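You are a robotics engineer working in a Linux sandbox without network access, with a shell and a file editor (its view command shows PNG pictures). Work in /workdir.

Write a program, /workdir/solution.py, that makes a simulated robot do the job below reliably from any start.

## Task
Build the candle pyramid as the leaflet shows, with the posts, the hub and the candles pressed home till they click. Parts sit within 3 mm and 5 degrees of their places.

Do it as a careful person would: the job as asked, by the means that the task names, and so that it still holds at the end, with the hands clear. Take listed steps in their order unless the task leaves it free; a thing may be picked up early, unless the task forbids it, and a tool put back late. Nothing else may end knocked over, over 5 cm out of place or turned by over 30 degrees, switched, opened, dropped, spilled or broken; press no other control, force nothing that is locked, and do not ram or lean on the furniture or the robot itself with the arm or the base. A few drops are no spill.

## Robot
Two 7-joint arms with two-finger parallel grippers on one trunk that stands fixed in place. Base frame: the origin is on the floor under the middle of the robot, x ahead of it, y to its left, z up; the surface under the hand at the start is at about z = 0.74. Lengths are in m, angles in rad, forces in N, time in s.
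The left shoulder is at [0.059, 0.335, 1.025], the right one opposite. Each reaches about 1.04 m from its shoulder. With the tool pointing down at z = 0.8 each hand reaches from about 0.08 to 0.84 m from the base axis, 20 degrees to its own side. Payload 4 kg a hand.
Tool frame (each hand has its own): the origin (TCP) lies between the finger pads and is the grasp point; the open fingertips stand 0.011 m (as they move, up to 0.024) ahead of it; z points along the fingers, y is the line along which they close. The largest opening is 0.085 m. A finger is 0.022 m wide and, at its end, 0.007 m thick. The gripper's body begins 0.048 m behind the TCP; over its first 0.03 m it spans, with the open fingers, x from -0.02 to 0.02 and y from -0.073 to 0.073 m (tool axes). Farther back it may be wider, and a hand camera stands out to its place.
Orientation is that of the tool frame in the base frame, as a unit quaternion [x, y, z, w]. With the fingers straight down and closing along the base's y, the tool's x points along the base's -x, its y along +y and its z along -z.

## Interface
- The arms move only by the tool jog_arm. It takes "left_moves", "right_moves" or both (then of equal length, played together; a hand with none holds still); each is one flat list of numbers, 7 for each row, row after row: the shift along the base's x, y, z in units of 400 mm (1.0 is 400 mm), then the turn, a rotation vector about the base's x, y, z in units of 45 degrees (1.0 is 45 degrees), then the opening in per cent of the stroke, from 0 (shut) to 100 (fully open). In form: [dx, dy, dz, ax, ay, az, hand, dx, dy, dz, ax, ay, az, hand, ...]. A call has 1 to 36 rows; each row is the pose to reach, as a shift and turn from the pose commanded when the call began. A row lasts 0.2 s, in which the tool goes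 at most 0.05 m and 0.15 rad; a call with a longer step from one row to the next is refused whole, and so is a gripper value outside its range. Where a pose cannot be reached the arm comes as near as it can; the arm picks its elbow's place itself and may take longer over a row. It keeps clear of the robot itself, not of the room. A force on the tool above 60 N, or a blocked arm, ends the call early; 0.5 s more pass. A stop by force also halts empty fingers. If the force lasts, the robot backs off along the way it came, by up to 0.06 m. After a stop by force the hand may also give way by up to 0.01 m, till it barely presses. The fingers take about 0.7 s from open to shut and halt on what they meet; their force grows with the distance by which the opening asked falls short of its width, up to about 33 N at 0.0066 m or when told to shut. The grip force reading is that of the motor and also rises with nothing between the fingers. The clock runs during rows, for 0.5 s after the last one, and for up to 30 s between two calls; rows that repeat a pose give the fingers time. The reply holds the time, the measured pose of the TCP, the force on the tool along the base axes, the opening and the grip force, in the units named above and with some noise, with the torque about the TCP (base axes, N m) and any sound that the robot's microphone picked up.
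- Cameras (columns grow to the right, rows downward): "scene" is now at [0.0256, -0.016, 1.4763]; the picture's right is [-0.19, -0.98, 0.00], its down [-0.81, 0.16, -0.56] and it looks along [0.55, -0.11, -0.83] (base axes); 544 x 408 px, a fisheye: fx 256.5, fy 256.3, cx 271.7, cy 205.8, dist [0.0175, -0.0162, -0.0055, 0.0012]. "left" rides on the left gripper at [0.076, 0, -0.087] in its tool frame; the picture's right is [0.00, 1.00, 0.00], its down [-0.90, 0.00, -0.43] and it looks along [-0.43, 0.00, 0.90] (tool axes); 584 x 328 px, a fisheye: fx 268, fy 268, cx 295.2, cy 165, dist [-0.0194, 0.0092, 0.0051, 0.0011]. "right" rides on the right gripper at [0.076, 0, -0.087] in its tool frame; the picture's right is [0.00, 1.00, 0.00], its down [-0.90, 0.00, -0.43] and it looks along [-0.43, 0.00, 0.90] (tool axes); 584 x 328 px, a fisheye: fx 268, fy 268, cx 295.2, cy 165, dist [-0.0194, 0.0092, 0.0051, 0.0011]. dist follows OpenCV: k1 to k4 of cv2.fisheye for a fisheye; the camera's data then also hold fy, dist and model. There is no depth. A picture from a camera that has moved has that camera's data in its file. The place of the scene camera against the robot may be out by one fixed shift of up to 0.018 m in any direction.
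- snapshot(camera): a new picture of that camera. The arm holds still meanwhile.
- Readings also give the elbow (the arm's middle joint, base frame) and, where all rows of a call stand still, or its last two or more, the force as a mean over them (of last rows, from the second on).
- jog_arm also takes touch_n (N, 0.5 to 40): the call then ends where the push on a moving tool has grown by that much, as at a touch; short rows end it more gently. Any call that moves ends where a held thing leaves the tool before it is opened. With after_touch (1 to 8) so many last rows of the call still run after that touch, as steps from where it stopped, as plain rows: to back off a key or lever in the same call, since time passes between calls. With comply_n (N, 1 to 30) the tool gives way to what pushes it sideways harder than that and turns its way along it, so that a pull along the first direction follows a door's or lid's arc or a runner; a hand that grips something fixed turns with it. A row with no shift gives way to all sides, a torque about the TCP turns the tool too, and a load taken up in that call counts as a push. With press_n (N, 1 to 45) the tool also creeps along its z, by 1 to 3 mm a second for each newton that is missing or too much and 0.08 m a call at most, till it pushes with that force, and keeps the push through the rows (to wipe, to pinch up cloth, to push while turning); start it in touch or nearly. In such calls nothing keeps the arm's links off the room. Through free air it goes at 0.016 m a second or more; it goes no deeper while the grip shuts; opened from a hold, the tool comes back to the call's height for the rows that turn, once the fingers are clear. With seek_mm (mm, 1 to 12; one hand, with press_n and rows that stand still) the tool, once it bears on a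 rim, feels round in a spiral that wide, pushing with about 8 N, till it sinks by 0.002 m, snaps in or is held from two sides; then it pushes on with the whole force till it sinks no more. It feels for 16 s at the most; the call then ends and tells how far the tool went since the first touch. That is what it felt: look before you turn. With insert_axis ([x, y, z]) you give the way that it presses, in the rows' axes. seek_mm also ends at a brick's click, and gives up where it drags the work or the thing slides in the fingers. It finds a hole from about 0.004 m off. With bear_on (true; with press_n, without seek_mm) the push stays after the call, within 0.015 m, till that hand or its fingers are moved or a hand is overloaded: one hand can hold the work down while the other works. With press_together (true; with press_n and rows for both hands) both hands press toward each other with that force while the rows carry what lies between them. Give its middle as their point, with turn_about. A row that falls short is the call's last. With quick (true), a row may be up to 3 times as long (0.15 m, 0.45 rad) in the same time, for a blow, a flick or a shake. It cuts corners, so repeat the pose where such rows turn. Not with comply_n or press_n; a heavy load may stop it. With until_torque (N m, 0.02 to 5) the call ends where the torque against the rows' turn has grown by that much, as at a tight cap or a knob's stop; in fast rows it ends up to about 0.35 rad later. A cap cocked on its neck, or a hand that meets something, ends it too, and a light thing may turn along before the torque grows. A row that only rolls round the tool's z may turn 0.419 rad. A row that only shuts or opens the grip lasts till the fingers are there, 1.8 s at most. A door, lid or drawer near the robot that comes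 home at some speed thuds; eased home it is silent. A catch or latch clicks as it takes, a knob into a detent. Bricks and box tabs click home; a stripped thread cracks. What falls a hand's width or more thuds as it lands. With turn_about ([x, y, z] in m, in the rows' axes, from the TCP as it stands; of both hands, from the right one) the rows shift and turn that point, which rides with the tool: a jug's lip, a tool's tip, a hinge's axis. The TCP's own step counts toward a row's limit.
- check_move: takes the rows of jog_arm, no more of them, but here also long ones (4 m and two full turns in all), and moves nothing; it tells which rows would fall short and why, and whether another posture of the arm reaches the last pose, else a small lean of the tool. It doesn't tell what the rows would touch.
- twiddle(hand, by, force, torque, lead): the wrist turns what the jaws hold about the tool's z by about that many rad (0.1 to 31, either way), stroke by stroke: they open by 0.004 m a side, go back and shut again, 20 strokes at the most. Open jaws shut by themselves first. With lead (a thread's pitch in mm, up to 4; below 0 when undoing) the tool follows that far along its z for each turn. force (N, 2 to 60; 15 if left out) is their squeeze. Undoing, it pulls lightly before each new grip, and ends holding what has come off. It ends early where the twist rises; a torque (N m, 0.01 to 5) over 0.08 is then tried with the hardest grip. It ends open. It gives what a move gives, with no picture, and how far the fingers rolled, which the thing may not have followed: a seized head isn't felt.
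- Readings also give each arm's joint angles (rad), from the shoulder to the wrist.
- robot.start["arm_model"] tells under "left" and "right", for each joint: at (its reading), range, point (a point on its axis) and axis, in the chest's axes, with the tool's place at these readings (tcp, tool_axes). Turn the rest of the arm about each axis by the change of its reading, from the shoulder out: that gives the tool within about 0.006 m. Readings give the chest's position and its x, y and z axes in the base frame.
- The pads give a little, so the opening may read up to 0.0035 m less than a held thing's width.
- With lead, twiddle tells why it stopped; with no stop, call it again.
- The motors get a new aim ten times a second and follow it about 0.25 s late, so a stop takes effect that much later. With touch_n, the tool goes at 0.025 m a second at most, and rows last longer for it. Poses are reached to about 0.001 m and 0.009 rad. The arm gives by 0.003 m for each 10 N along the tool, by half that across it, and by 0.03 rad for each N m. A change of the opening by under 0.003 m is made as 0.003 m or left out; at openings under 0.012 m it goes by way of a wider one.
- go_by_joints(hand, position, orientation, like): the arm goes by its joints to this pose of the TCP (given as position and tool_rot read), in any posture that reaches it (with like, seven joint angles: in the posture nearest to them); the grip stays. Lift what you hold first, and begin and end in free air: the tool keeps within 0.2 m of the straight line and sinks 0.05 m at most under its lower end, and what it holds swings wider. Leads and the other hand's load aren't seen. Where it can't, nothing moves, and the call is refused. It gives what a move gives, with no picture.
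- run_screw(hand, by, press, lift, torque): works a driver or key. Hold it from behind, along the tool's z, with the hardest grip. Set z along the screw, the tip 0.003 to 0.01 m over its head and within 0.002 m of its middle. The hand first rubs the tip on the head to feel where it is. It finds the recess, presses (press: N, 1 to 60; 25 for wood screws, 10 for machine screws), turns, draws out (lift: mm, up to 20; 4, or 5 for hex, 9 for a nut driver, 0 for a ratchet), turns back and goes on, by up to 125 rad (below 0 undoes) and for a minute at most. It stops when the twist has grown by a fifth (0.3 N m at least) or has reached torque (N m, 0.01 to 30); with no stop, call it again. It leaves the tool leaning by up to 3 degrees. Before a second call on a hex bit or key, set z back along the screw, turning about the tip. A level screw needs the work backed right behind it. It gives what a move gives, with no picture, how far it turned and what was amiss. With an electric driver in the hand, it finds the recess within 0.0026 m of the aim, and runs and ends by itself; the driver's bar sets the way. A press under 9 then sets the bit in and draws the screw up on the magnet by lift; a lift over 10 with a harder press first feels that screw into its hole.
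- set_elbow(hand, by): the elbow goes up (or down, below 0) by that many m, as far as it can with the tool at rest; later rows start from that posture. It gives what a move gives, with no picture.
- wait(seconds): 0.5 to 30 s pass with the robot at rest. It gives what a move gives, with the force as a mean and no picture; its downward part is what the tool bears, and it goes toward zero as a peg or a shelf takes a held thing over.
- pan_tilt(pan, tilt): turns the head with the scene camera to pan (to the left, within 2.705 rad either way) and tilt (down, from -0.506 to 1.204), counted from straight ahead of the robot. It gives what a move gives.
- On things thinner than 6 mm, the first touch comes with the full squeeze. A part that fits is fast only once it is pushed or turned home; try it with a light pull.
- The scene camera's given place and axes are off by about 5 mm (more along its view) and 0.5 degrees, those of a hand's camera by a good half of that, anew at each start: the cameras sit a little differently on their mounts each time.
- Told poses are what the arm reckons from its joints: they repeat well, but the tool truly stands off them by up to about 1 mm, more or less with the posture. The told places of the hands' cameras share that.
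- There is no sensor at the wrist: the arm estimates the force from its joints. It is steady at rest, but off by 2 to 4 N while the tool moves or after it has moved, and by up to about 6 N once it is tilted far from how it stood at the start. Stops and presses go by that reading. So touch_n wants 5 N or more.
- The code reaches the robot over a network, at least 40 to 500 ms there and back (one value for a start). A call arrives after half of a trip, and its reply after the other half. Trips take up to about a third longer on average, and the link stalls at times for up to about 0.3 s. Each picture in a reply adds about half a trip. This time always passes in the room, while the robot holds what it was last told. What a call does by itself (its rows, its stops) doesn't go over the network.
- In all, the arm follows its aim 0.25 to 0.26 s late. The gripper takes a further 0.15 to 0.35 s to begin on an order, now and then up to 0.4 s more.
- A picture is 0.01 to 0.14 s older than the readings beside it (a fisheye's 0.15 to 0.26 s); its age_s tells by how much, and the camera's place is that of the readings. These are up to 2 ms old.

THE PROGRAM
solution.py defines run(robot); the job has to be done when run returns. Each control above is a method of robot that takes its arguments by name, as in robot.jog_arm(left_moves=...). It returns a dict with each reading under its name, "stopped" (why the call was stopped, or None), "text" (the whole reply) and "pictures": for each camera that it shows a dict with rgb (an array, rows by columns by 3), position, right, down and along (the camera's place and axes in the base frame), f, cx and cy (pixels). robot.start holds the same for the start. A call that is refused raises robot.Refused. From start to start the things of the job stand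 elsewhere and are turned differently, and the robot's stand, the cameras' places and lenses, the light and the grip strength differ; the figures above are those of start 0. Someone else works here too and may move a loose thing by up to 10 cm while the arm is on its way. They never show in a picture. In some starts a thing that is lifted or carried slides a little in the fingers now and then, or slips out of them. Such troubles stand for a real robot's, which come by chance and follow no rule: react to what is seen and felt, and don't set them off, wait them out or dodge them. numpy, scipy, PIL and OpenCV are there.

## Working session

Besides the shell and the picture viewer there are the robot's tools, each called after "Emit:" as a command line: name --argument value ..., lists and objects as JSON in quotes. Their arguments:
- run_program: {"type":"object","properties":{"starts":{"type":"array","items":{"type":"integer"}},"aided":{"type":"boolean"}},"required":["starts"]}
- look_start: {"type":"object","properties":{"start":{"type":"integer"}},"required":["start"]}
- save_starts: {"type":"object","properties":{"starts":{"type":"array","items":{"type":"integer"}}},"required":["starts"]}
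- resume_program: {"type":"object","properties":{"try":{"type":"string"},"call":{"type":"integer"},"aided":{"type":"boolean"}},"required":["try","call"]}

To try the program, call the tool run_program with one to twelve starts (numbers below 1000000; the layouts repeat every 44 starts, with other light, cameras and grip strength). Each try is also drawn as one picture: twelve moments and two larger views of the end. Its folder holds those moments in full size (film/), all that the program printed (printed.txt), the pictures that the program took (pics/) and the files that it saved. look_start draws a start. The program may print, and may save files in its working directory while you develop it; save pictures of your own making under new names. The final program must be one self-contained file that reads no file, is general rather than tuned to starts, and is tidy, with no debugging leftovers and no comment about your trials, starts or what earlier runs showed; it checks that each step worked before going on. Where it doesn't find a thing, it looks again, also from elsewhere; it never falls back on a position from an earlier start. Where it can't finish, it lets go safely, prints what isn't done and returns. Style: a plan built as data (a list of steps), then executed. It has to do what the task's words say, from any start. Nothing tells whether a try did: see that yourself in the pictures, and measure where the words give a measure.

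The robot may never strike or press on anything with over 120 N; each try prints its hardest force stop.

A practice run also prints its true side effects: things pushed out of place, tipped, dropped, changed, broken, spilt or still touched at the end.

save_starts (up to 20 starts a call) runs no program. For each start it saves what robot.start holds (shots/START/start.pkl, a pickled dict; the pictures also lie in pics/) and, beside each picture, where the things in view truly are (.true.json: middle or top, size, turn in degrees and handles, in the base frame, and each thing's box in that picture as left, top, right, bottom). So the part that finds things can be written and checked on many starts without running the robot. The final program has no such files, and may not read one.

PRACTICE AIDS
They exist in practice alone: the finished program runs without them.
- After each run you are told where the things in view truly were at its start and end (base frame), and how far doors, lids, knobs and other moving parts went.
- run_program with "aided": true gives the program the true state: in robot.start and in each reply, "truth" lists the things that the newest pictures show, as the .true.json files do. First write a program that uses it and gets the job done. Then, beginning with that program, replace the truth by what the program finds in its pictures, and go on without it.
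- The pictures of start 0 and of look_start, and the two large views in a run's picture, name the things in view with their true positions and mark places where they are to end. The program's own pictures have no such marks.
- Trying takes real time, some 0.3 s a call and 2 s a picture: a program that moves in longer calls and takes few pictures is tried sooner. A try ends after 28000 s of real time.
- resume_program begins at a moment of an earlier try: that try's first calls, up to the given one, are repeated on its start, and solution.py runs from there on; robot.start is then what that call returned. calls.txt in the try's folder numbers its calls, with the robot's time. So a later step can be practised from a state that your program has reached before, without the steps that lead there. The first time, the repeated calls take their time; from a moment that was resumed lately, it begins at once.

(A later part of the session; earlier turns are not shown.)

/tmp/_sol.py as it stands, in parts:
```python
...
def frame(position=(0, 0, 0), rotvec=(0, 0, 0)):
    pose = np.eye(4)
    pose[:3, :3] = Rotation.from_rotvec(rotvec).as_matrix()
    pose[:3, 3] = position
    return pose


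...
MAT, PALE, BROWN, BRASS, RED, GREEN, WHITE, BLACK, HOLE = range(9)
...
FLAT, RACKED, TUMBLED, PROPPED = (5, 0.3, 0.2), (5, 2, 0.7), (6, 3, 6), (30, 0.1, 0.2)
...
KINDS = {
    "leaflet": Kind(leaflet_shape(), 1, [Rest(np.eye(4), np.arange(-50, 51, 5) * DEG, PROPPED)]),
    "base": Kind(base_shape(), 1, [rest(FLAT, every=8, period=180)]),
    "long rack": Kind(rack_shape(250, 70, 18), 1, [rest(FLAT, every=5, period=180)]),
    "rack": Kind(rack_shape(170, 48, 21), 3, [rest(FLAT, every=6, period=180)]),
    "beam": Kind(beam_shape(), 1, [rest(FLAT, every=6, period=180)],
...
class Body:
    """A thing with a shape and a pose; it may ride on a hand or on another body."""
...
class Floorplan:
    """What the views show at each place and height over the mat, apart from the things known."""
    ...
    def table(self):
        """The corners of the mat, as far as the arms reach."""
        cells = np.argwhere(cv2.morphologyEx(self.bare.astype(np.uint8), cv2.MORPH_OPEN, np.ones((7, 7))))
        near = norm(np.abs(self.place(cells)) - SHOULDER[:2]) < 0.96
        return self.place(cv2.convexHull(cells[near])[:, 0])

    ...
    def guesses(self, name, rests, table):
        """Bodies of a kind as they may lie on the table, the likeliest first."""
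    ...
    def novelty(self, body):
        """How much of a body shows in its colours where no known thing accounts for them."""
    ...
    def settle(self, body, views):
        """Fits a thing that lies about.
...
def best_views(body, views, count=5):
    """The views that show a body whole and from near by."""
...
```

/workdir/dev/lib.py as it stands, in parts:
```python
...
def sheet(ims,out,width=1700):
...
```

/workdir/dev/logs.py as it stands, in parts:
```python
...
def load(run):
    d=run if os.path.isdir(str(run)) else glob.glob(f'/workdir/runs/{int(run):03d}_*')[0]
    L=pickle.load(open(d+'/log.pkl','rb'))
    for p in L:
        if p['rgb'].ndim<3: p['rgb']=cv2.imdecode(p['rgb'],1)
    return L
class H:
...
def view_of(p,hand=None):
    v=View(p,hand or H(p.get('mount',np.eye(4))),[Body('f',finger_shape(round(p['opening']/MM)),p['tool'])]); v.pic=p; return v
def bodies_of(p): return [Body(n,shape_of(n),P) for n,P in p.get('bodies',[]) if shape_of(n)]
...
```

```bash
cd /workdir/dev; cat src/40_fit.py src/50_hand.py src/60_room.py
```

```text
# ---------------------------------------------------------------- fitting outlines to pictures

class Body:
    """A thing with a shape and a pose; it may ride on a hand or on another body."""

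    def __init__(self, name, shape, pose, slack=TUMBLED):
        self.name, self.shape, self.slack = name, shape, slack
        self.carrier, self.local = None, pose
        self.support = 0.0      # the share of its outline that the last fit found
        self.contrast = 0.0     # how well that outline parts its colour from other colours
        self.seen = 0           # how many points of its outline were in sight
        self.lost = False       # it has moved and has to be found again
        self.witnesses = []     # the hands that have measured it from near by, as it lies now
        self.clicked = False

    @property
    def pose(self):
        return self.local if self.carrier is None else self.carrier.pose @ self.local

    @pose.setter
    def pose(self, pose):
        self.local = pose if self.carrier is None else inverse(self.carrier.pose) @ pose

    def ride_on(self, carrier):
        pose, self.carrier = self.pose, carrier
        self.pose = pose

    def rides_on(self, other):
        return self.carrier is other or (isinstance(self.carrier, Body) and self.carrier.rides_on(other))

    @property
    def middle(self):
        return carry(self.pose, self.shape.middle)

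    @property
    def merit(self):
        return self.support + self.contrast

    @property
    def evidence(self):
        """Ranks poses of one thing in the same views; an outline that shows more of the thing counts for more."""
        return self.seen * (self.merit - 0.6)

    def points(self):
        return carry(self.pose, self.shape.skin)


def in_sight(points, eye, bodies):
    """Which of the points none of the bodies hides from the eye."""
    keep = np.ones(len(points), bool)
    for body in bodies:
        back = inverse(body.pose)
        targets, source = carry(back, points[keep]), carry(back, eye)
        if body.shape.may_hide(targets, source).any():
            keep[keep] = ~body.shape.hides(targets, source)
    return keep


def visible_outline(body, view, others):
    """The outline of a body as far as a view shows it."""
    eye = view.pose[:3, 3]
    rows = body.shape.outline(carry(inverse(body.pose), eye))
    rotation = body.pose[:3, :3].T
    points, tangents, outs = carry(body.pose, rows[:, :3]), rows[:, 3:6] @ rotation, rows[:, 6:9] @ rotation
    pixels = view.project(points)
    probes = points + rows[:, 11:14] @ rotation * 0.4 * MM
    keep = view.covers(pixels) & (norm(np.cross(tangents, unit(eye - points))) > 0.3)
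    keep[keep] = in_sight(probes[keep], eye, [body, *view.carried] + [b for b in others if b is not body])
    points, pixels = points[keep], pixels[keep]
    along = view.project(points + tangents[keep] * 0.1 * MM) - pixels
    normals = unit(along[:, ::-1] * (1, -1))
    outward = view.project(points + outs[keep] * 0.1 * MM) - pixels
    normals *= np.where((outward * normals).sum(1) < 0, -1, 1)[:, None]
    return points, pixels, normals, rows[keep, 9].astype(int), rows[keep, 10] > 0


def edge_candidates(view, pixels, normals, colours, boundary, reach):
    """For each outline point the three likeliest edges along its normal: offsets, merits, colour steps."""
    offsets = np.arange(-reach - 2.5, reach + 2.6, 0.5)
    lines = pixels[:, None] + normals[:, None] * offsets[:, None]
    side = normals[:, None, ::-1] * (0.8, -0.8)
    rgb = (view.sample(view.rgb, lines + side) + view.sample(view.rgb, lines - side)) / 2
    step = norm(rgb[:, 6:-2] - rgb[:, 2:-6])
    light = rgb.sum(2)
    own = (1.5 - 1.7 * light / (light.max(1, keepdims=True) + 1)).clip(0, 1)
    for colour in np.unique(colours[colours != HOLE]):
        own[colours == colour] = view.chance(colour, lines[colours == colour])
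    inner, outer = own[:, :-8], own[:, 8:]
    match = np.where(boundary[:, None], inner * (1 - 0.7 * outer), 0.3 * inner * outer)
    merit = step / (step + 25) * (0.12 + 0.88 * match)
    left, middle, right = step[:, :-2], step[:, 1:-1], step[:, 2:]
    merit = np.where((middle > left) & (middle >= right) & (middle > 7), merit[:, 1:-1], 0)
    exact = offsets[5:-5] + 0.25 * (left - right) / np.minimum(left - 2 * middle + right, -1e-6)
    best = np.argsort(-merit, 1)[:, :3]
    return [np.take_along_axis(a, best, 1) for a in (exact, merit, (inner - outer)[:, 1:-1])]


def pixel_rates(view, points, pixels, normals):
    """How far outline points move along their normals in the picture as they move in space."""
    moved = view.project(points[:, None] + np.eye(3) * 0.1 * MM) - pixels[:, None]
    return (moved * normals[:, None]).sum(2) / (0.1 * MM)


def motion_rates(rates, points, about):
    """The same for a shift and a turn in the frame about."""
    axes = about[:3, :3]
    return np.hstack([rates @ axes, np.cross(points - about[:3, 3], rates) @ axes])


def fit(freedoms, views, others=(), reaches=(8, 4, 2), mount=None):
    """Moves bodies till their outlines lie on the pictures' edges.

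    freedoms maps each body to (a frame, six standard deviations of its shift
    and turn in that frame).  With mount (six deviations) the camera's place
    on the hand is fitted as well.
    """
    bodies = list(freedoms)
    scene = bodies + [b for b in others if b not in freedoms]
    starts = [b.pose for b in bodies]
    hand = views[0].hand
    mount_start = hand.mount_error
    scale = np.concatenate([freedoms[b][1] for b in bodies] + ([] if mount is None else [mount]))
    state = np.zeros(len(scale))
    for reach in reaches:
        blocks = []
        for i, body in enumerate(bodies):
            for view in views:
                points, pixels, normals, colours, boundary = visible_outline(body, view, scene)
                if len(points) < 3:
                    continue
                rates = pixel_rates(view, points, pixels, normals)
                rows = np.zeros((len(points), len(scale)))
                rows[:, 6 * i:6 * i + 6] = motion_rates(rates, points, freedoms[body][0])
                if mount is not None:
                    rows[:, -6:] = -motion_rates(rates, points, view.pose)
                found = edge_candidates(view, pixels, normals, colours, boundary, reach)
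                blocks.append((rows * scale, *found, boundary, np.full(len(points), i)))
        if not blocks:
            for body in bodies:
                body.support = body.contrast = body.seen = 0
            return
        rows, offsets, merits, steps, boundary, owner = (np.concatenate(c) for c in zip(*blocks))
        change = np.zeros(len(scale))
        for width in np.geomspace(max(reach / 2, 0.7), max(reach / 6, 0.5), 6):
            misses = offsets - (rows @ change)[:, None]
            likely = merits * np.exp(-0.5 * (misses / width) ** 2)
            total = likely.sum(1) + 1e-9
            weights = total / (total + 0.15) / max(width, 1.0) ** 2
            normal = rows.T @ (rows * weights[:, None]) + np.eye(len(scale))
            pull = rows.T @ (weights * (likely * misses).sum(1) / total) - state - change
            change += np.linalg.solve(normal, pull)
        state += change
        for i, body in enumerate(bodies):
            about, move = freedoms[body][0], (state * scale)[6 * i:6 * i + 6]
            body.pose = about @ frame(move[:3], move[3:]) @ inverse(about) @ starts[i]
        if mount is not None:
            hand.mount_error = mount_start @ frame((state * scale)[-6:-3], (state * scale)[-3:])
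    near = np.exp(-0.5 * ((offsets - (rows @ change)[:, None]) / 0.8) ** 2) * (merits > 0)
    for i, body in enumerate(bodies):
        mine = (owner == i) & boundary
        body.seen = int(mine.sum())
        body.support = near.max(1)[mine].sum() / max(body.seen, 1)
        body.contrast = (near * steps.clip(0)).max(1)[mine].sum() / max(body.seen, 1)


def freedom(about, shift, rise, tilt, turn):
    """How far a thing is free to move across and along a frame's z (mm), and to tilt and turn (degrees)."""
    return about, np.array([shift * MM, shift * MM, rise * MM, tilt * DEG, tilt * DEG, turn * DEG])


# ---------------------------------------------------------------- arms

UPPER_ARM, FOREARM, WRIST_TO_TCP, FULL_REACH = 0.42, 0.314, 0.3095, 0.72
SHOULDER = np.array([0.059, 0.335, 0])     # the left one, from the chest
CAMERA_IN_TOOL = frame((0.075, 0, -0.086), (-0.349, -0.349, 1.542))


def wrist_of(pose):
    return pose[:3, 3] - pose[:3, 2] * WRIST_TO_TCP


def line(start, end, step=0.04, turn_step=0.12, winding=0):
    """Poses from start to end; the tool's heading makes so many extra full turns on the way."""
    def split(pose):
        tilt = np.cross(-UP, pose[:3, 2])
        tilt = unit(tilt) * np.arctan2(norm(tilt), -pose[2, 2])
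        return tilt, heading(frame(rotvec=-tilt) @ pose @ spin(np.pi, 1))
    (tilt0, yaw0), (tilt1, yaw1) = split(start), split(end)
    shift, yaw = end[:3, 3] - start[:3, 3], wrap(yaw1 - yaw0) + 2 * np.pi * winding
    count = int(np.ceil(max(norm(shift) / step, (abs(yaw) + norm(tilt1 - tilt0)) / turn_step, 1)))
    return [frame(start[:3, 3] + shift * t, tilt0 + (tilt1 - tilt0) * t) @ tool_down(yaw0 + yaw * t)
            for t in np.arange(1, count + 1) / count]


class Hand:
    """One arm with its gripper and its camera."""

    def __init__(self, robot, side):
        self.robot, self.side = robot, side
        self.sign = 1 if side == "left" else -1
        self.shoulder = robot.start["chest position"] + SHOULDER * (1, self.sign, 1)
        self.home = placed(tool_down(self.sign * 60 * DEG), (0.36, self.sign * 0.56, 1.1))
        self.mount_error = np.eye(4)
        self.grip = FULL_OPENING
        self.load = None
        self.clicks = 0
        self.stuck = False      # a joint has come to its end
        self.read(robot.start)

    def read(self, reply):
        def mine(name):
            return np.array(reply[f"{self.side}_{name}"])
        self.pose = frame(mine("position"), Rotation.from_quat(mine("tool_rot")).as_rotvec())
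        self.opening, self.force = float(mine("opening")), mine("ft_force")
        self.joints, self.elbow = mine("joint angles"), mine("elbow")
        self.roll = np.pi - self.sign * self.joints[6]
        heard = reply["text"].partition("heard")[2]
        self.clicks += "snap" in heard or "click" in heard
        return reply

    def fingers(self):
        return Body("fingers", finger_shape(round(self.opening / MM)), self.pose)

    def limbs(self):
        wrist = wrist_of(self.pose)
        toward = Rotation.align_vectors([self.elbow - wrist], [UP])[0].as_rotvec()
        return [self.fingers(), Body("wrist", wrist_shape(), self.pose), Body("arm", forearm_shape(), frame(wrist, toward))]

    def imagined(self, pose, opening, load=None):
        """This hand as it would be at another pose."""
        ghost = copy.copy(self)
        ghost.pose, ghost.roll, ghost.load = pose, self.posture(pose)[3], load
        ghost.grip = ghost.opening = opening
        return ghost

    def rows(self, poses):
        return [float(number) for pose in poses
                for number in (*(pose[:3, 3] - self.pose[:3, 3]) / 0.4, *turn_between(self.pose, pose) / (45 * DEG),
                               np.clip(100 * self.grip / FULL_OPENING, 0, 100))]

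    def call(self, control, **arguments):
        try:
            return self.read(control(**arguments))
        except self.robot.Refused as refusal:
            raise Trouble(f"the {self.side} arm refused: {refusal}") from None

    def play(self, poses, **options):
        reply = self.call(self.robot.jog_arm, **{f"{self.side}_moves": self.rows(poses)}, **options)
        dev_move(self, poses, options, reply)  #DEV
        return reply

    def follow(self, poses, **options):
        """Goes through the poses and comes to rest at the last."""
        poses = list(poses) + [poses[-1]] * 2
        while poses:
            some, poses = poses[:24], poses[24:]
            stopped = self.play(some, **options)["stopped"]
            distance, angle = gap(self.pose, some[-1])
            if stopped or distance > 6 * MM or angle > 2.5 * DEG:
                self.stuck = not stopped
                raise Trouble(f"the {self.side} hand did not get there ({stopped or 'out of reach'})")

    def glide(self, pose, step=0.02, **options):
        self.follow(line(self.pose, pose, step), **options)

        self.grip = opening
        self.play([self.pose] * 2)

    def straighten(self):
        """Rises and goes home, into the posture that the reach is reckoned for."""
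        self.play(line(self.pose, placed(self.pose, (*self.pose[:2, 3], 1.13)), 0.03))
        like = [-0.64, 0.2, 0, 1.4, 0, 1.5, self.sign * (np.pi - self.posture(self.home)[3])]
        self.call(self.robot.go_by_joints, hand=self.side, position=(self.home[:3, 3] + UP * 0.03).tolist(),
                  orientation=Rotation.from_matrix(self.home[:3, :3]).as_quat().tolist(), like=like)

    def raise_elbow(self):
        sag = self.posture(self.pose)[1][2] - self.elbow[2]
        if sag > 0.02:
            self.call(self.robot.set_elbow, hand=self.side, by=float(sag))
            note("elbow", sag, self.posture(self.pose)[1][2] - self.elbow[2])  #DEV

    def look(self):
        reply = self.robot.snapshot(camera=self.side)
        DEV["truth"] = reply.get("truth")  #DEV
        picture = reply["pictures"][self.side]
        view = View(picture, self, [self.fingers()])
        dev_view(view, picture)  #DEV
        return view

    def posture(self, pose):
        """With the elbow up: the arm's stretch, the elbow, the wrist's bend and its roll (0 to a full turn)."""
        wrist = wrist_of(pose)
        stretch, way = norm(wrist - self.shoulder), unit(wrist - self.shoulder)
        cosine = np.clip((UPPER_ARM ** 2 + stretch ** 2 - FOREARM ** 2) / (2 * UPPER_ARM * stretch), -1, 1)
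        elbow = self.shoulder + UPPER_ARM * (cosine * way + np.sqrt(1 - cosine ** 2) * unit(UP - way * way[2]))
        x, y, z = unit(wrist - elbow) @ pose[:3, :3]
        return stretch, elbow, np.arccos(z), np.arctan2(-y, -x) % (2 * np.pi)

    def strain(self, pose):
        """How near a pose is to the arm's limits; 1 or more is out of reach."""
        stretch, _, bend, roll = self.posture(pose)
        ahead = wrist_of(pose)[0] - self.shoulder[0]
        margins = ((FULL_REACH - stretch) / 0.08, (stretch - 0.31) / 0.06, (ahead - 0.05) / 0.1,
                   (1.98 - bend) / 0.25, (bend - 0.3) / 0.3, (min(roll, 2 * np.pi - roll) - 0.4) / 0.5)
        return max(1 - min(margins), 0)

    def effort(self, pose, *others):
        """A cost for working at a pose and at others close by."""
        strain = self.strain(pose) if pose[2, 2] < -0.25 else 1
        strain = max(strain, *map(self.strain, others)) if strain < 1 else 1
        if strain >= 1:
            return np.inf
        return (4 * strain ** 2 + 0.5 * np.arccos(np.clip(-pose[2, 2], -1, 1)) + norm(pose[:2, 3] - self.shoulder[:2])
                + 0.1 * abs(self.posture(pose)[3] - np.pi))

    def reaches(self, pose):
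        stretch, _, bend, _ = self.posture(pose)
        return 0.29 < stretch < FULL_REACH + 8 * MM and 0.22 < bend < 2.02

    def can_follow(self, poses):
        """Whether the arm reaches the poses without winding its wrist to the stop."""
        rolls = np.unwrap([self.roll] + [self.posture(pose)[3] for pose in [self.pose] + poses])[1:]
        wound = np.abs(rolls - np.pi)
        return wound.max() < max(np.pi - 0.3, wound[0] + 0.05) and wound[-1] < np.pi and all(map(self.reaches, poses))


# ---------------------------------------------------------------- keeping clear

@lru_cache(maxsize=None)
def hand_hull(opening_mm):
    """The planes of the hand's blocks, ten to a block and the two pads first, and its corners."""
    fingers, wrist = finger_shape(opening_mm), wrist_shape()
    blocks = fingers.blocks[0:4:2] + fingers.blocks[1:4:2] + fingers.blocks[4:] + wrist.blocks
    planes = np.vstack([np.resize(planes, (10, 4)) for planes in blocks]) * (1, 1, 1, -1)
    return planes.astype(np.float32), np.vstack([fingers.corners, wrist.corners])


class Room:
    """The things that a hand has to keep clear of."""

    def __init__(self, bodies, floor):
        points = np.vstack([body.points() for body in bodies])
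        self.columns = np.ascontiguousarray(level(points, 1).T, np.float32)
        self.tree = cKDTree(points)
        self.floor = floor

    def clearance(self, pose, opening):
        """The room left at the finger pads, at the rest of the hand, and above the table."""
        planes, corners = hand_hull(round(opening / MM))
        local = inverse(pose).astype(np.float32) @ self.columns
        near = local[:, (np.abs(local[0] - 0.01) < 0.115) & (np.abs(local[1]) < 0.1) & (local[2] < 0.05) & (local[2] > -0.39)]
        gaps = (planes @ near).reshape(len(planes) // 10, 10, -1).max(1).min(1, initial=0.05)
        return gaps[:2].min(), gaps[2:].min(), (corners @ pose[2, :3]).min() + pose[2, 3] - self.floor

    def crowding(self, pose, opening):
        """A cost for how tightly the hand stands at its work."""
        pads, rest, table = self.clearance(pose, opening)
        if pads < 1 * MM or rest < 4 * MM or table < 0.5 * MM:
            return np.inf
        return 2 * max(1 - pads / (6 * MM), 0) ** 2 + 3 * max(1 - rest / (25 * MM), 0) ** 2

    def worst(self, poses, opening):
        cost = 0
        for pose in poses:
            cost = max(cost, self.crowding(pose, opening)) if np.isfinite(cost) else cost
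        return cost

    def leeway(self, hand, pose):
        """The least room left around a hand and its load."""
        least = min(self.clearance(pose, hand.grip if hand.load is None else hand.opening))
        if hand.load is None:
            return least
        points = carry(pose @ hand.load.local, hand.load.shape.skin[::2])
        nearest = self.tree.query(points, distance_upper_bound=0.05)[0].min() - 2 * MM
        return min(least, nearest, points[:, 2].min() - self.floor)

    def route(self, hand, goal):
        """Poses that take a hand to a goal, over and around what stands in the way; None if there are none."""
        start = hand.pose
        ends = [(end, self.leeway(hand, end) - 2 * MM) for end in (start, goal)]

        def is_clear(poses):
            for pose in poses[2::3] + poses[1::3] + poses[::3]:
                allowed = [room + 0.1 * norm(pose[:2, 3] - end[:2, 3]) + 0.005 * gap(pose, end)[1] for end, room in ends]
                if self.leeway(hand, pose) < min(0.022, *allowed):
                    return False
            return True

        def exits(end):
            inward, tilt = unit((hand.shoulder - end[:3, 3]) * (1, 1, 0)), np.cross(-UP, end[:3, 2])
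            across = np.cross(UP, inward)
            shifts = [0 * UP, -unit(end[:3, 2] * (1, 1, 0)) * 0.06, inward * 0.07, inward * 0.17]
            tilts = [0 * UP, -0.7 * tilt]
            if hand.posture(end)[0] > FULL_REACH - 0.06:
                shifts += [across * 0.08, across * -0.08]
                tilts += [across * 0.2, across * 0.45]
            poses = [frame(end[:3, 3] + shift + UP * rise, tilt) @ placed(end, 0 * UP)
                     for rise, shift, tilt in product((0, 0.04, 0.09, 0.15, 0.22, 0.3), shifts, tilts)]
            return [pose for pose in poses if hand.reaches(pose) or gap(pose, end)[0] + gap(pose, end)[1] < MM]

        ups, overs = exits(start), exits(goal)
        can_leave = lru_cache(None)(lambda i: is_clear(line(start, ups[i], 0.012)))
        can_enter = lru_cache(None)(lambda j: is_clear(line(overs[j], goal, 0.012)))
        lengths = [(norm(np.diff([p[:3, 3] for p in (start, up, over, goal)], axis=0)) @ (1, 1.3, 1), i, j)
                   for i, up in enumerate(ups) for j, over in enumerate(overs)]
        for _, i, j in sorted(lengths):
            if can_leave(i) and can_enter(j):
                up, over = ups[i], overs[j]
                for winding in (0, 1, -1):
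                    way = line(start, up, 0.03) + [up] + line(up, over, winding=winding) + [over] + line(over, goal, 0.03)
                    if hand.can_follow(way):
                        if is_clear(line(up, over, 0.02, 0.1, winding)):
                            return way
                        break
        return None
```

```bash
cd /workdir/dev; cat logs.py lib.py t51.py; echo ----; cat sim.py; head -30 ../runs/021_start20/notes.txt | grep -v "   mv"; grep -E "locate|mount" ../runs/021_start20/notes.txt | head -20
```

```text
from lib import *
import glob
def shape_of(name,cache={}):
    if name not in cache:
        f=globals().get(name.replace(' ','_')+'_shape'); cache[name]=(KINDS[name].shape if 'KINDS' in globals() and name in KINDS else f() if f and name!='rack' else None)
    return cache[name]
def load(run):
    d=run if os.path.isdir(str(run)) else glob.glob(f'/workdir/runs/{int(run):03d}_*')[0]
    L=pickle.load(open(d+'/log.pkl','rb'))
    for p in L:
        if p['rgb'].ndim<3: p['rgb']=cv2.imdecode(p['rgb'],1)
    return L
class H:
    def __init__(s,m): s.mount_error=m
def view_of(p,hand=None):
    v=View(p,hand or H(p.get('mount',np.eye(4))),[Body('f',finger_shape(round(p['opening']/MM)),p['tool'])]); v.pic=p; return v
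def bodies_of(p): return [Body(n,shape_of(n),P) for n,P in p.get('bodies',[]) if shape_of(n)]
if __name__=='__main__':
    # logs.py run scale idx[:name|:full] ...
    L=load(sys.argv[1]); ims=[]
    if len(sys.argv)==2: print([(i,p['hand'][0],p['tag']) for i,p in enumerate(L)]); sys.exit()
    for a in sys.argv[3:]:
        i,*n=a.split(':'); p=L[int(i)]; v=view_of(p); B=bodies_of(p); sc=float(sys.argv[2])
        if n and n[0]=='raw': box=[int(x) for x in n[1].split(',')] if len(n)>1 else (0,0,584,328); im=cv2.resize(p['rgb'][box[1]:box[3],box[0]:box[2],::-1],None,fx=sc,fy=sc,interpolation=cv2.INTER_CUBIC)
        else: im=draw(v,[b for b in B if not n or n[0]=='all' or b.name in n[0].split(',')],B,scale=sc,box=[int(x) for x in n[1].split(',')] if len(n)>1 else None if n else (0,0,584,328))
        cv2.putText(im,f"{i} {p['tag']}",(3,12),0,0.45,(0,255,255),1); ims.append(im)
    sheet(ims,'/workdir/v/a.png',1760)
import glob,pickle,sys,time,json,os
_src=''.join(open(f).read() for f in sorted(glob.glob(os.path.dirname(os.path.abspath(__file__))+'/src/*.py')))
open('/tmp/_sol.py','w').write(_src)
exec(compile(_src,'/tmp/_sol.py','exec'))
np.set_printoptions(suppress=True,linewidth=200,precision=2)
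if 'colour_chances' not in globals():
    def colour_chances(rgb): return np.full((8,)+rgb.shape[:2],200,np.uint8)
class FakeHand:
    def __init__(s,e=np.zeros(6)): s.mount_error=frame(e[:3],e[3:])
def draw(view,bodies,others=(),scale=4,pad=14,box=None):
    out=[visible_outline(b,view,list(bodies)+list(others)) for b in bodies]
    px=np.vstack([o[1] for o in out]); bd=np.concatenate([o[4] for o in out])
    if box is None:
        if not len(px): return np.zeros((10,10,3),np.uint8)
        lo=np.maximum(px.min(0)-pad,0).astype(int); hi=np.minimum(px.max(0)+pad,view.size).astype(int)
    else: lo,hi=np.array(box[:2]),np.array(box[2:])
    im=cv2.resize((255*(view.rgb[lo[1]:hi[1],lo[0]:hi[0],::-1]/255)**0.8).astype(np.uint8),None,fx=scale,fy=scale,interpolation=cv2.INTER_CUBIC)
    for p,b in zip((px-lo+0.5)*scale-0.5,bd): cv2.circle(im,tuple((p*16).round().astype(int)),14 if scale>2 else 8,(255,0,255) if b else (255,255,0),-1,cv2.LINE_AA,4)
    return im
def sheet(ims,out,width=1700):
    rows=[[]]
    for a in ims:
        if sum(b.shape[1]+3 for b in rows[-1])+a.shape[1]>width and rows[-1]: rows.append([])
        rows[-1].append(a)
    R=[]
    for r in rows:
        h=max(a.shape[0] for a in r); R.append(np.hstack([np.pad(a,((0,h-a.shape[0]+3),(0,3),(0,0))) for a in r]))
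    w=max(a.shape[1] for a in R); cv2.imwrite(out,np.vstack([np.pad(a,((0,0),(0,w-a.shape[1]),(0,0))) for a in R]))
def shapefit(make,params,free,groups,rounds=5,reach=3):
    """groups: list of (body, views, freedom fn). Gauss-Newton on shape parameters and poses."""
    from scipy.spatial import cKDTree
    params=dict(params)
    for it in range(rounds):
        sh=make(**params); alts=[make(**{**params,k:params[k]+0.3}) for k in free]
        n=len(free)+6*len(groups); H=np.zeros((n,n)); g=np.zeros(n); H[:len(free),:len(free)]+=np.eye(len(free))*0.3
        for gi,(b,views,fr) in enumerate(groups):
            b.shape=sh; fit({b:fr(b)},views,reaches=(reach,2)); about,sig=fr(b); o=len(free)+6*gi
            H[o:o+6,o:o+6]+=np.diag(1/sig**2)
            for v in views:
                P,px,nm,col,bd=visible_outline(b,v,[])
                if len(P)<3: continue
                J=np.zeros((len(P),n)); J[:,o:o+6]=motion_rates(pixel_rates(v,P,px,nm),P,about); ok=np.ones(len(P),bool)
                for k,a in enumerate(alts):
                    P2,px2,nm2,_,_=visible_outline(Body('',a,b.pose),v,[])
                    d,j=cKDTree(np.c_[P2,nm2*0.002]).query(np.c_[P,nm*0.002]); ok&=d<0.0018
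                    J[:,k]=((px2[j]-px)*(nm+nm2[j])/2).sum(1)/0.3
                off,mer,_=edge_candidates(v,px,nm,col,bd,reach)
                wd=max(0.7,reach/2*0.7**it); lk=mer*np.exp(-0.5*(off/wd)**2); t=lk.sum(1)+1e-9; w=t/(t+0.15)*ok; r=(lk*off).sum(1)/t
                H+=J.T@(J*w[:,None]); g+=J.T@(w*r)
        d=np.linalg.solve(H,g)
        for k,x in zip(free,d): params[k]+=float(np.clip(x*1.3,-1.5,1.5))
    sd=np.sqrt(np.diag(np.linalg.inv(H)))
    print(', '.join(f'{k}={params[k]:.2f}({s:.2f})' for k,s in zip(free,sd)),'support',[round(g[0].support,2) for g in groups])
    for b,views,fr in groups: b.shape=make(**params); fit({b:fr(b)},views,reaches=(2,2))
    return params
from logs import *
import lib
DEV['out']=sys.stdout
def summary(B): return ' '.join(f"{b.name[:4]}:{b.merit:.2f}" for b in B)
for run in (18,19):
    L=load(run); hands={s:H(L[23]['mount'] if L[23]['hand']==s else [p for p in L[:24] if p['hand']==s][-1]['mount']) for s in('left','right')}
    V=[view_of(p,hands[p['hand']]) for p in L[:16]]; t0=time.time()
    plan=Floorplan(V); tb=plan.table()
    for name,kind in KINDS.items(): plan.identify(name,kind.rests,kind.count,tb)
    ref=bodies_of(L[24]); print(run,summary(plan.known),f'{time.time()-t0:.0f}s')
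    print('  off',[round(min(norm(b.middle-r.middle) for r in ref if r.name==b.name)*1000) for b in plan.known])
L=load(19)
for i in (219,234,248,276):
    B=bodies_of(L[i-1]); V=[view_of(q) for q in L[i-2:i+1]]; b=[b for b in B if b.name=='post' and (lean(b.pose)>.5 or b.pose[0,3]<.565 and b.pose[1,3]>.2)][0]; O=[o for o in B if o is not b]; K=KINDS['post']; c=b.middle[:2]
    for r in (.04,.16):
        plan=Floorplan(V,O,c+np.array([[-1],[1]])*(r+2*K.shape.radius+.02)); f=plan.identify('post',K.rests+K.falls,1,c+circle(r+.02),[b])
        print(i,r,c,[(x.middle,round(x.support,2),round(x.contrast,2)) for x in f])
----
# kinematic rehearsal on detected scenes: vision is stubbed
from lib import *
import lib, traceback
from scipy.spatial.transform import Rotation as R
class Mock:
    class Refused(Exception): pass
    def __init__(s):
        s.start=pickle.load(open(f'/workdir/shots/0/start.pkl','rb')); s.st={k:v for k,v in s.start.items() if k not in('pictures','arm_model')}; s.st['text']=''; s.calls=0; s.width=0; s.pics=0
    def jog_arm(s,left_moves=None,right_moves=None,**k):
        s.calls+=1; s.st['stopped']=None; s.st['text']='heard: snap' if k.get('press_n',0)>10 else ''
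        for side,m in (('left',left_moves),('right',right_moves)):
            if m is None: continue
            m=np.reshape(m,(-1,7)); assert len(m)<=36
            p0=np.array(s.st[side+'_position']); R0=R.from_quat(s.st[side+'_tool_rot']); pl,Rl=p0,R0; h=s.scene.hands[side=='right']
            for r in m:
                p=p0+r[:3]*.4; Q=R.from_rotvec(r[3:6]*np.pi/4)*R0
                assert np.linalg.norm(p-pl)<=.05 and (Q*Rl.inv()).magnitude()<=.15,(np.linalg.norm(p-pl),(Q*Rl.inv()).magnitude()); pl,Rl=p,Q
                T=frame(p,Q.as_rotvec()); _,el,_,ro=h.posture(T); q=list(s.st[side+'_joint angles']); last=np.pi-h.sign*q[6]
                if not h.reaches(T): note('UNREACHABLE',show(T),h.posture(T)[0::2])
                ro=np.clip(last+wrap(ro-last),.2,6.08); q[6]=(np.pi-ro)*h.sign; s.st[side+'_joint angles']=q
            if k.get('touch_n')==6 and h.load and s.fitting: p=p+UP*0.007
            if k.get('touch_n')==6 and not h.load: p=p+UP*0.005; s.st['stopped']='touch'
            s.st[side+'_position']=p; s.st[side+'_tool_rot']=Q.as_quat(); s.st[side+'_elbow']=el; s.st[side+'_opening']=max(m[-1,6]*.00085,s.width); s.st['time']+=len(m)*.2+.7
        return dict(s.st)
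    def go_by_joints(s,hand,position,orientation,like):
        s.st[hand+'_position']=position; s.st[hand+'_tool_rot']=orientation; s.st[hand+'_joint angles']=like; return dict(s.st)
    def set_elbow(s,**k): return dict(s.st)
class FV:
    def __init__(s,h): s.hand=h; s.pose=h.pose@CAMERA_IN_TOOL; s.carried=[]; M.pics+=1
def fake_fit(fr,*a,**k):
    for b in fr: b.support=.8; b.contrast=.5; b.seen=100
lib.dev_truth=lambda p:0; lib.fit=fake_fit; Hand.look=lambda h:FV(h); lib.dev_state=lambda *a:0; lib.dev_save=lambda:0; lib.report=lambda *a:0; lib.track=lambda *a:0; lib.dev_final=lambda:0
_c=lib.close_on
def close(scene,move): M.width=move.width; M.fitting=True; _c(scene,move)
lib.close_on=close
_l=lib.lay_down
def lay(scene,move): M.fitting=False; _l(scene,move)
lib.lay_down=lay
def examine(s,part,hand):
    part.witnesses=[hand] if part.lost else part.witnesses+[hand]
    s.pictures(hand,part,3)
    if part.name=='vane' and not M.fitting and part is M.last:
        roll=np.degrees(np.arctan2(part.pose[2,1],part.pose[2,2])); K=KINDS['vane']; r=K.rests[0] if -42<roll<25 else K.rests[1] if -132<roll<=-42 else K.rests[2] if abs(roll)>140 else K.falls[1]
        part.pose=frame((*part.pose[:2,3],TABLE_Z))@spin(heading(part.pose))@r.pose; M.fitting=True
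    part.lost=False
Scene.examine=examine
_g=lib.let_go
def lg(scene,hand,o): M.last=hand.load; _g(scene,hand,o)
lib.let_go=lg
_d=lib.detour
def det(scene,parts):
    pickle.dump(([(b.name,b.pose,b.carrier.name if b.carrier else None) for b in scene.bodies],scene.table),open(f'/tmp/det{M.n}_{M.k}.pkl','wb')); M.k+=1
    if M.k>12: raise SystemExit
    _d(scene,parts)
lib.detour=det
def rehearse(n,seed=0):
    global M
    M=Mock(); M.n=n; M.k=0; M.fitting=True; M.last=None; B,tb,_=pickle.load(open(f'scenes/{n}.pkl','rb')); DEV['out']=open(f'/tmp/sim{n}.txt','w'); t0=time.time()
    def discover(s):
        M.scene=s
        for h in s.hands: h.straighten()
        s.bodies=[Body(a,KINDS[a].shape,b) for a,b in B]; s.table=tb; s.floor=TABLE_Z
        if seed:
            g=np.random.default_rng(seed); b=s.named('base')[0]; b.pose=b.pose@spin(g.uniform(0,3.14))
            for b in s.named('spindle')+s.named('hub'): b.pose=b.pose@spin(g.uniform(0,6.28))
        for h in s.hands[::-1]: s.pictures(h,s.named('base')[0],4,.21)
    Scene.discover=discover
    try: run(M)
    except SystemExit: pass
    except Exception: traceback.print_exc()
    DEV['out'].close(); out=[]
    for l in open(f'/tmp/sim{n}.txt'):
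        w=l.split()
        if w[1]=='PLAN': out.append(w[2][:2]+(f"{float(w[3]):.0f}{w[4][0]}" if len(w)>3 else '-'))
        elif w[1] in('TURN','DETOUR'): out.append(w[1]+f"{float(w[2]):.0f}")
        elif w[1]=='TROUBLE': out.append('['+' '.join(w[2:])+']')
        elif w[1]=='UNREACHABLE' and out[-1:]!=['UNR']: out.append('UNR')
    print(n,' '.join(x for i,x in enumerate(out) if not(x[:2]=='va' and out[i+1:i+2]==[x] and 0)),f"| t={M.st['time']:.0f} calls={M.calls} pics={M.pics} cpu={time.time()-t0:.0f}",flush=True)
if __name__=='__main__':
    for a in sys.argv[1:]: rehearse(*map(int,a.split(':')))
[104|75|3] mount left [-1.1 -1.5 -9.2][ 0.1  0.1 -0. ] [686.4 -15.5 739.7][84.  -0.3 -0. ] 0.76
[104|75|3] mount right [ 1.1 -0.5  1.1][-0.3  0.1  0.2] [687.3 -15.4 739.7][84.  -0.3 -0. ] 0.77
[104|88|17] locate tree 2 [(1.01, 0)]
[104|75|3] mount left [-1.1 -1.5 -9.2][ 0.1  0.1 -0. ] [686.4 -15.5 739.7][84.  -0.3 -0. ] 0.76
[104|75|3] mount right [ 1.1 -0.5  1.1][-0.3  0.1  0.2] [687.3 -15.4 739.7][84.  -0.3 -0. ] 0.77
[104|88|17] locate tree 2 [(1.01, 0)]
[207|168|31] mount left [-1.3 -1.8 -9.5][0.1 0.1 0. ] [686.3 -15.7 739.9][83.8  0.1  0. ] 0.76
[207|168|31] mount right [-0.5 -0.6  1.4][-0.2  0.2  0.2] [686.8 -15.6 739.9][83.9  0.1  0. ] 0.75
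[649|543|101] locate leaflet 1 [(1.1, 1)]
[649|543|101] locate base 0 []
[649|544|102] locate long rack 1 [(1.39, 0)]
[649|546|104] locate rack 3 [(1.28, 0), (1.1, 0), (0.91, 0)]
[649|554|112] locate beam 1 [(1.64, 0)]
[649|558|116] locate hub 1 [(1.62, 1)]
[649|558|116] locate spindle 0 []
[649|570|128] locate post 2 [(1.18, 0), (1.15, 0)]
[649|573|131] locate candle 4 [(1.74, 0), (1.69, 1), (1.65, 1), (1.64, 0)]
[649|578|136] locate snowman 1 [(1.1, 0)]
[649|585|143] locate tree 1 [(0.65, 102)]
[649|609|167] locate vane 6 [(1.7, 32), (1.66, 32), (1.57, 32), (1.54, 31), (1.46, 15), (1.39, 1)]
[810|726|180] locate leaflet 1 [(0.71, 2)]
[810|726|180] locate base 0 []
[810|728|181] locate long rack 1 [(1.33, 0)]
```

```bash
cd /workdir/dev; cat > t54.py <<'E'
from logs import *
L=load('../runs/021_start20'); hands={s:H([p for p in L[:24] if p['hand']==s][-1]['mount']) for s in('left','right')}
V=[view_of(p,hands[p['hand']]) for p in L[:16]]; B=bodies_of(L[24])
tb=Floorplan(V).table()
names=list(KINDS)
plan=Floorplan(V,[b for b in B if names.index(b.name)<names.index('tree')])
G=plan.guesses('tree',KINDS['tree'].rests,tb)
for g in G[:10]:
    m=g.middle; W=best_views(g,V); plan.settle(g,W); print(m,g.middle*1000,round(g.support,2),round(g.contrast,2),g.seen,round(plan.novelty(g),2),[V.index(w) for w in W])
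t=Body('tree',KINDS['tree'].shape,frame((.755,.378,.74)),FLAT)
for i,v in enumerate(V):
    b=copy.copy(t); plan.settle(b,[v]); print(i,b.middle*1000,round(b.support,2),round(b.contrast,2),b.seen)
E
OMP_NUM_THREADS=1 python3 t54.py; python3 -c "
import json
for t in json.load(open('/workdir/shots/20/pics/000_scene.true.json')): print(t)" 2>&1 | cut -c1-200 | head -30; ls /workdir/shots/20 /workdir/shots/20/pics
```

```text
[0.47 0.25 0.77] [470.3  253.98 770.22] 0.59 0.42 484 0.5 [5, 3, 7, 0, 4]
[ 0.5  -0.4   0.77] [ 502.54 -400.36  770.31] 0.47 0.04 492 0.49 [14, 8, 11, 9, 13]
[ 0.79 -0.32  0.77] [ 789.83 -320.79  770.2 ] 0.39 0.02 578 0.47 [11, 9, 14, 8, 7]
[ 0.52 -0.17  0.77] [ 524.08 -170.84  770.16] 0.39 0.01 539 0.47 [13, 15, 10, 12, 8]
[ 0.62 -0.41  0.77] [ 615.85 -405.82  770.22] 0.37 0.02 497 0.46 [14, 12, 11, 9, 8]
[ 0.76 -0.22  0.77] [ 768.5  -220.36  770.24] 0.41 0.05 506 0.5 [12, 11, 15, 9, 10]
[ 0.71 -0.3   0.77] [ 716.3  -305.46  770.21] 0.39 0.07 547 0.51 [12, 11, 9, 14, 10]
[ 0.49 -0.47  0.77] [ 487.6  -468.86  770.21] 0.2 0.01 531 0.51 [14, 8, 11, 12, 9]
[ 0.52 -0.1   0.77] [514.93 -98.23 770.18] 0.37 0.02 489 0.5 [13, 15, 10, 12, 8]
[ 0.52 -0.14  0.77] [ 518.38 -138.49  770.18] 0.47 0.01 495 0.48 [13, 15, 10, 12, 8]
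0 [755.99 379.78 770.2 ] 0.9 0.09 20
1 [754.93 377.26 770.2 ] 0.87 0.04 19
2 [755.  378.  770.2] 0 0.0 0
3 [756.33 377.25 770.21] 0.65 0.52 92
4 [754.95 377.04 770.2 ] 0.64 0.46 86
5 [755.  378.  770.2] 0 0.0 0
6 [753.3  377.19 770.19] 0.6 0.47 111
7 [755.  378.  770.2] 0 0.0 0
8 [755.  378.  770.2] 0 0.0 0
9 [755.  378.  770.2] 0 0.0 0
10 [755.  378.  770.2] 0 0.0 0
11 [755.  378.  770.2] 0 0.0 0
12 [755.  378.  770.2] 0 0.0 0
13 [755.  378.  770.2] 0 0.0 0
14 [755.  378.  770.2] 0 0.0 0
15 [754.82 373.59 770.17] 0.68 0.33 49
Traceback (most recent call last):
  File "<string>", line 3, in <module>
    for t in json.load(open('/workdir/shots/20/pics/000_scene.true.json')): print(t)
                       ~~~~^^^^^^^^^^^^^^^^^^^^^^^^^^^^^^^^^^^^^^^^^^^^^^
FileNotFoundError: [Errno 2] No such file or directory: '/workdir/shots/20/pics/000_scene.true.json'ls: cannot access '/workdir/shots/20': No such file or directory
ls: cannot access '/workdir/shots/20/pics': No such file or directory
```

```bash
cd /workdir/dev; cat src/29_colours.py; cat > t55.py <<'E'
from logs import *
L=load('../runs/021_start20'); ims=[]
for i in (3,11,14):
    v=view_of(L[i]); ims+= [L[i]['rgb'][...,::-1], cv2.cvtColor(v.colours[GREEN],cv2.COLOR_GRAY2BGR), cv2.cvtColor(v.colours[MAT],cv2.COLOR_GRAY2BGR)]
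sheet(ims,'/workdir/v/a.png',1780)
E
OMP_NUM_THREADS=1 python3 t55.py; ls /workdir/shots; ls *.py
```

```text
# ---------------------------------------------------------------- colours

# Each row: colour, weight, then mean and deviation of warmth, greenness and lightness against the mat.
COLOUR_TABLE = np.array([
    (MAT, 2.85, 0.00, 0.00, -0.03, 0.035, 0.021, 0.22),
    (MAT, 0.02, 0.17, -0.01, -0.89, 0.055, 0.048, 0.66),
    (MAT, 0.13, -0.00, 0.05, -1.00, 0.050, 0.034, 0.34),
    (PALE, 0.47, 0.60, -0.13, 0.38, 0.078, 0.022, 0.26),
    (PALE, 0.29, 0.80, -0.10, -0.08, 0.097, 0.025, 0.27),
    (PALE, 0.68, 0.46, -0.15, 0.73, 0.071, 0.020, 0.20),
    (PALE, 0.07, 0.74, -0.05, -0.87, 0.35, 0.045, 0.50),
    (BROWN, 0.06, 1.04, -0.28, -1.34, 0.45, 0.13, 0.51),
    (BROWN, 0.82, 0.90, -0.31, 0.05, 0.13, 0.024, 0.21),
    (BROWN, 0.11, 1.20, -0.29, -0.68, 0.14, 0.036, 0.39),
    (BRASS, 0.12, 1.42, 0.12, -0.29, 0.15, 0.061, 0.34),
    (BRASS, 0.15, 2.01, 0.24, -0.96, 0.26, 0.11, 0.35),
    (BRASS, 0.13, 1.00, 0.02, 0.22, 0.17, 0.053, 0.32),
    (BRASS, 0.10, 1.68, -0.19, -1.54, 0.42, 0.20, 0.41),
    (RED, 0.20, 1.04, -0.35, -0.32, 0.32, 0.16, 0.47),
    (RED, 0.30, 1.81, -0.79, -0.98, 0.25, 0.15, 0.36),
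    (GREEN, 0.11, -0.12, 0.52, -1.02, 0.072, 0.065, 0.28),
    (GREEN, 0.03, 0.19, 0.17, -0.58, 0.17, 0.13, 0.50),
    (GREEN, 0.25, -0.07, 0.37, -0.53, 0.051, 0.072, 0.26),
    (WHITE, 0.06, 0.34, -0.20, -0.10, 0.14, 0.083, 0.30),
    (WHITE, 0.44, 0.19, -0.19, 0.56, 0.041, 0.023, 0.24),
    (BLACK, 0.13, 0.19, -0.19, -2.00, 0.11, 0.050, 0.30),
    (BLACK, 0.41, 0.15, -0.20, -1.14, 0.078, 0.038, 0.34),
    (BLACK, 0.06, 0.42, -0.18, -0.67, 0.36, 0.039, 0.46),
])
TINT_LOW, TINT_STEP, TINT_CELLS = np.array([-1.0, -1.6, -3.0]), np.array([0.04, 0.025, 0.2]), (90, 100, 24)


def tints(rgb):
    """Warmth, greenness and lightness of each pixel, counted from those of the mat."""
    red, green, blue = np.log(rgb + 6).transpose(2, 0, 1)
    tint = np.stack([red - blue, green - (red + blue) / 2, (red + green + blue) / 3], -1)
    some = tint[::4, ::4].reshape(-1, 3)
    mat = some[(np.abs(some - (-0.2, 0.2, 4.6)) < (0.22, 0.09, 0.8)).all(1)]
    return tint - (np.median(mat, 0) if len(mat) > 50 else (-0.2, 0.2, 4.6))


@lru_cache(maxsize=None)
def colour_lookup():
    cells = np.indices(TINT_CELLS).reshape(3, -1).T * TINT_STEP + TINT_LOW
    density = np.zeros((8, len(cells)))
    for colour, weight, *numbers in COLOUR_TABLE:
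        mean, deviation = np.reshape(numbers, (2, 3))
        density[int(colour)] += weight / deviation.prod() * (1 + norm((cells - mean) / deviation) ** 2 / 8) ** -5.5
    return (255 * density / (density.sum(0) + 0.01)).astype(np.uint8)


def colour_chances(rgb):
    """For each colour a picture of how likely the pixels are to have it, from 0 to 255."""
    cells = np.rint((tints(rgb) - TINT_LOW) / TINT_STEP).astype(int)
    return np.take(colour_lookup(), np.ravel_multi_index(cells.transpose(2, 0, 1), TINT_CELLS, mode="clip"), 1)


0
1
10
11
12
13
14
15
16
17
18
19
2
22
23
24
25
26
27
28
29
3
30
31
32
33
4
5
6
7
8
9
build.py
cam0.py
data0.py
det.py
e1.py
e2.py
e3.py
e4.py
ed.py
g1.py
gmm.py
joint.py
label.py
lib.py
logs.py
mock.py
p1.py
p2.py
rect.py
show.py
sim.py
sim2.py
stats.py
t1.py
t10.py
t11.py
t12.py
t13.py
t14.py
t15.py
t16.py
t17.py
t18.py
t19.py
t2.py
t20.py
t21.py
t22.py
t23.py
t24.py
t25.py
t26.py
t27.py
t28.py
t29.py
t3.py
t30.py
t31.py
t32.py
t33.py
t34.py
t35.py
t36.py
t37.py
t38.py
t39.py
t4.py
t40.py
t41.py
t42.py
t43.py
t5.py
t50.py
t51.py
t52.py
t53.py
t54.py
t55.py
t6.py
t7.py
t8.py
t9.py
why.py
x0.py
x_drop.py
x_vane.py
```

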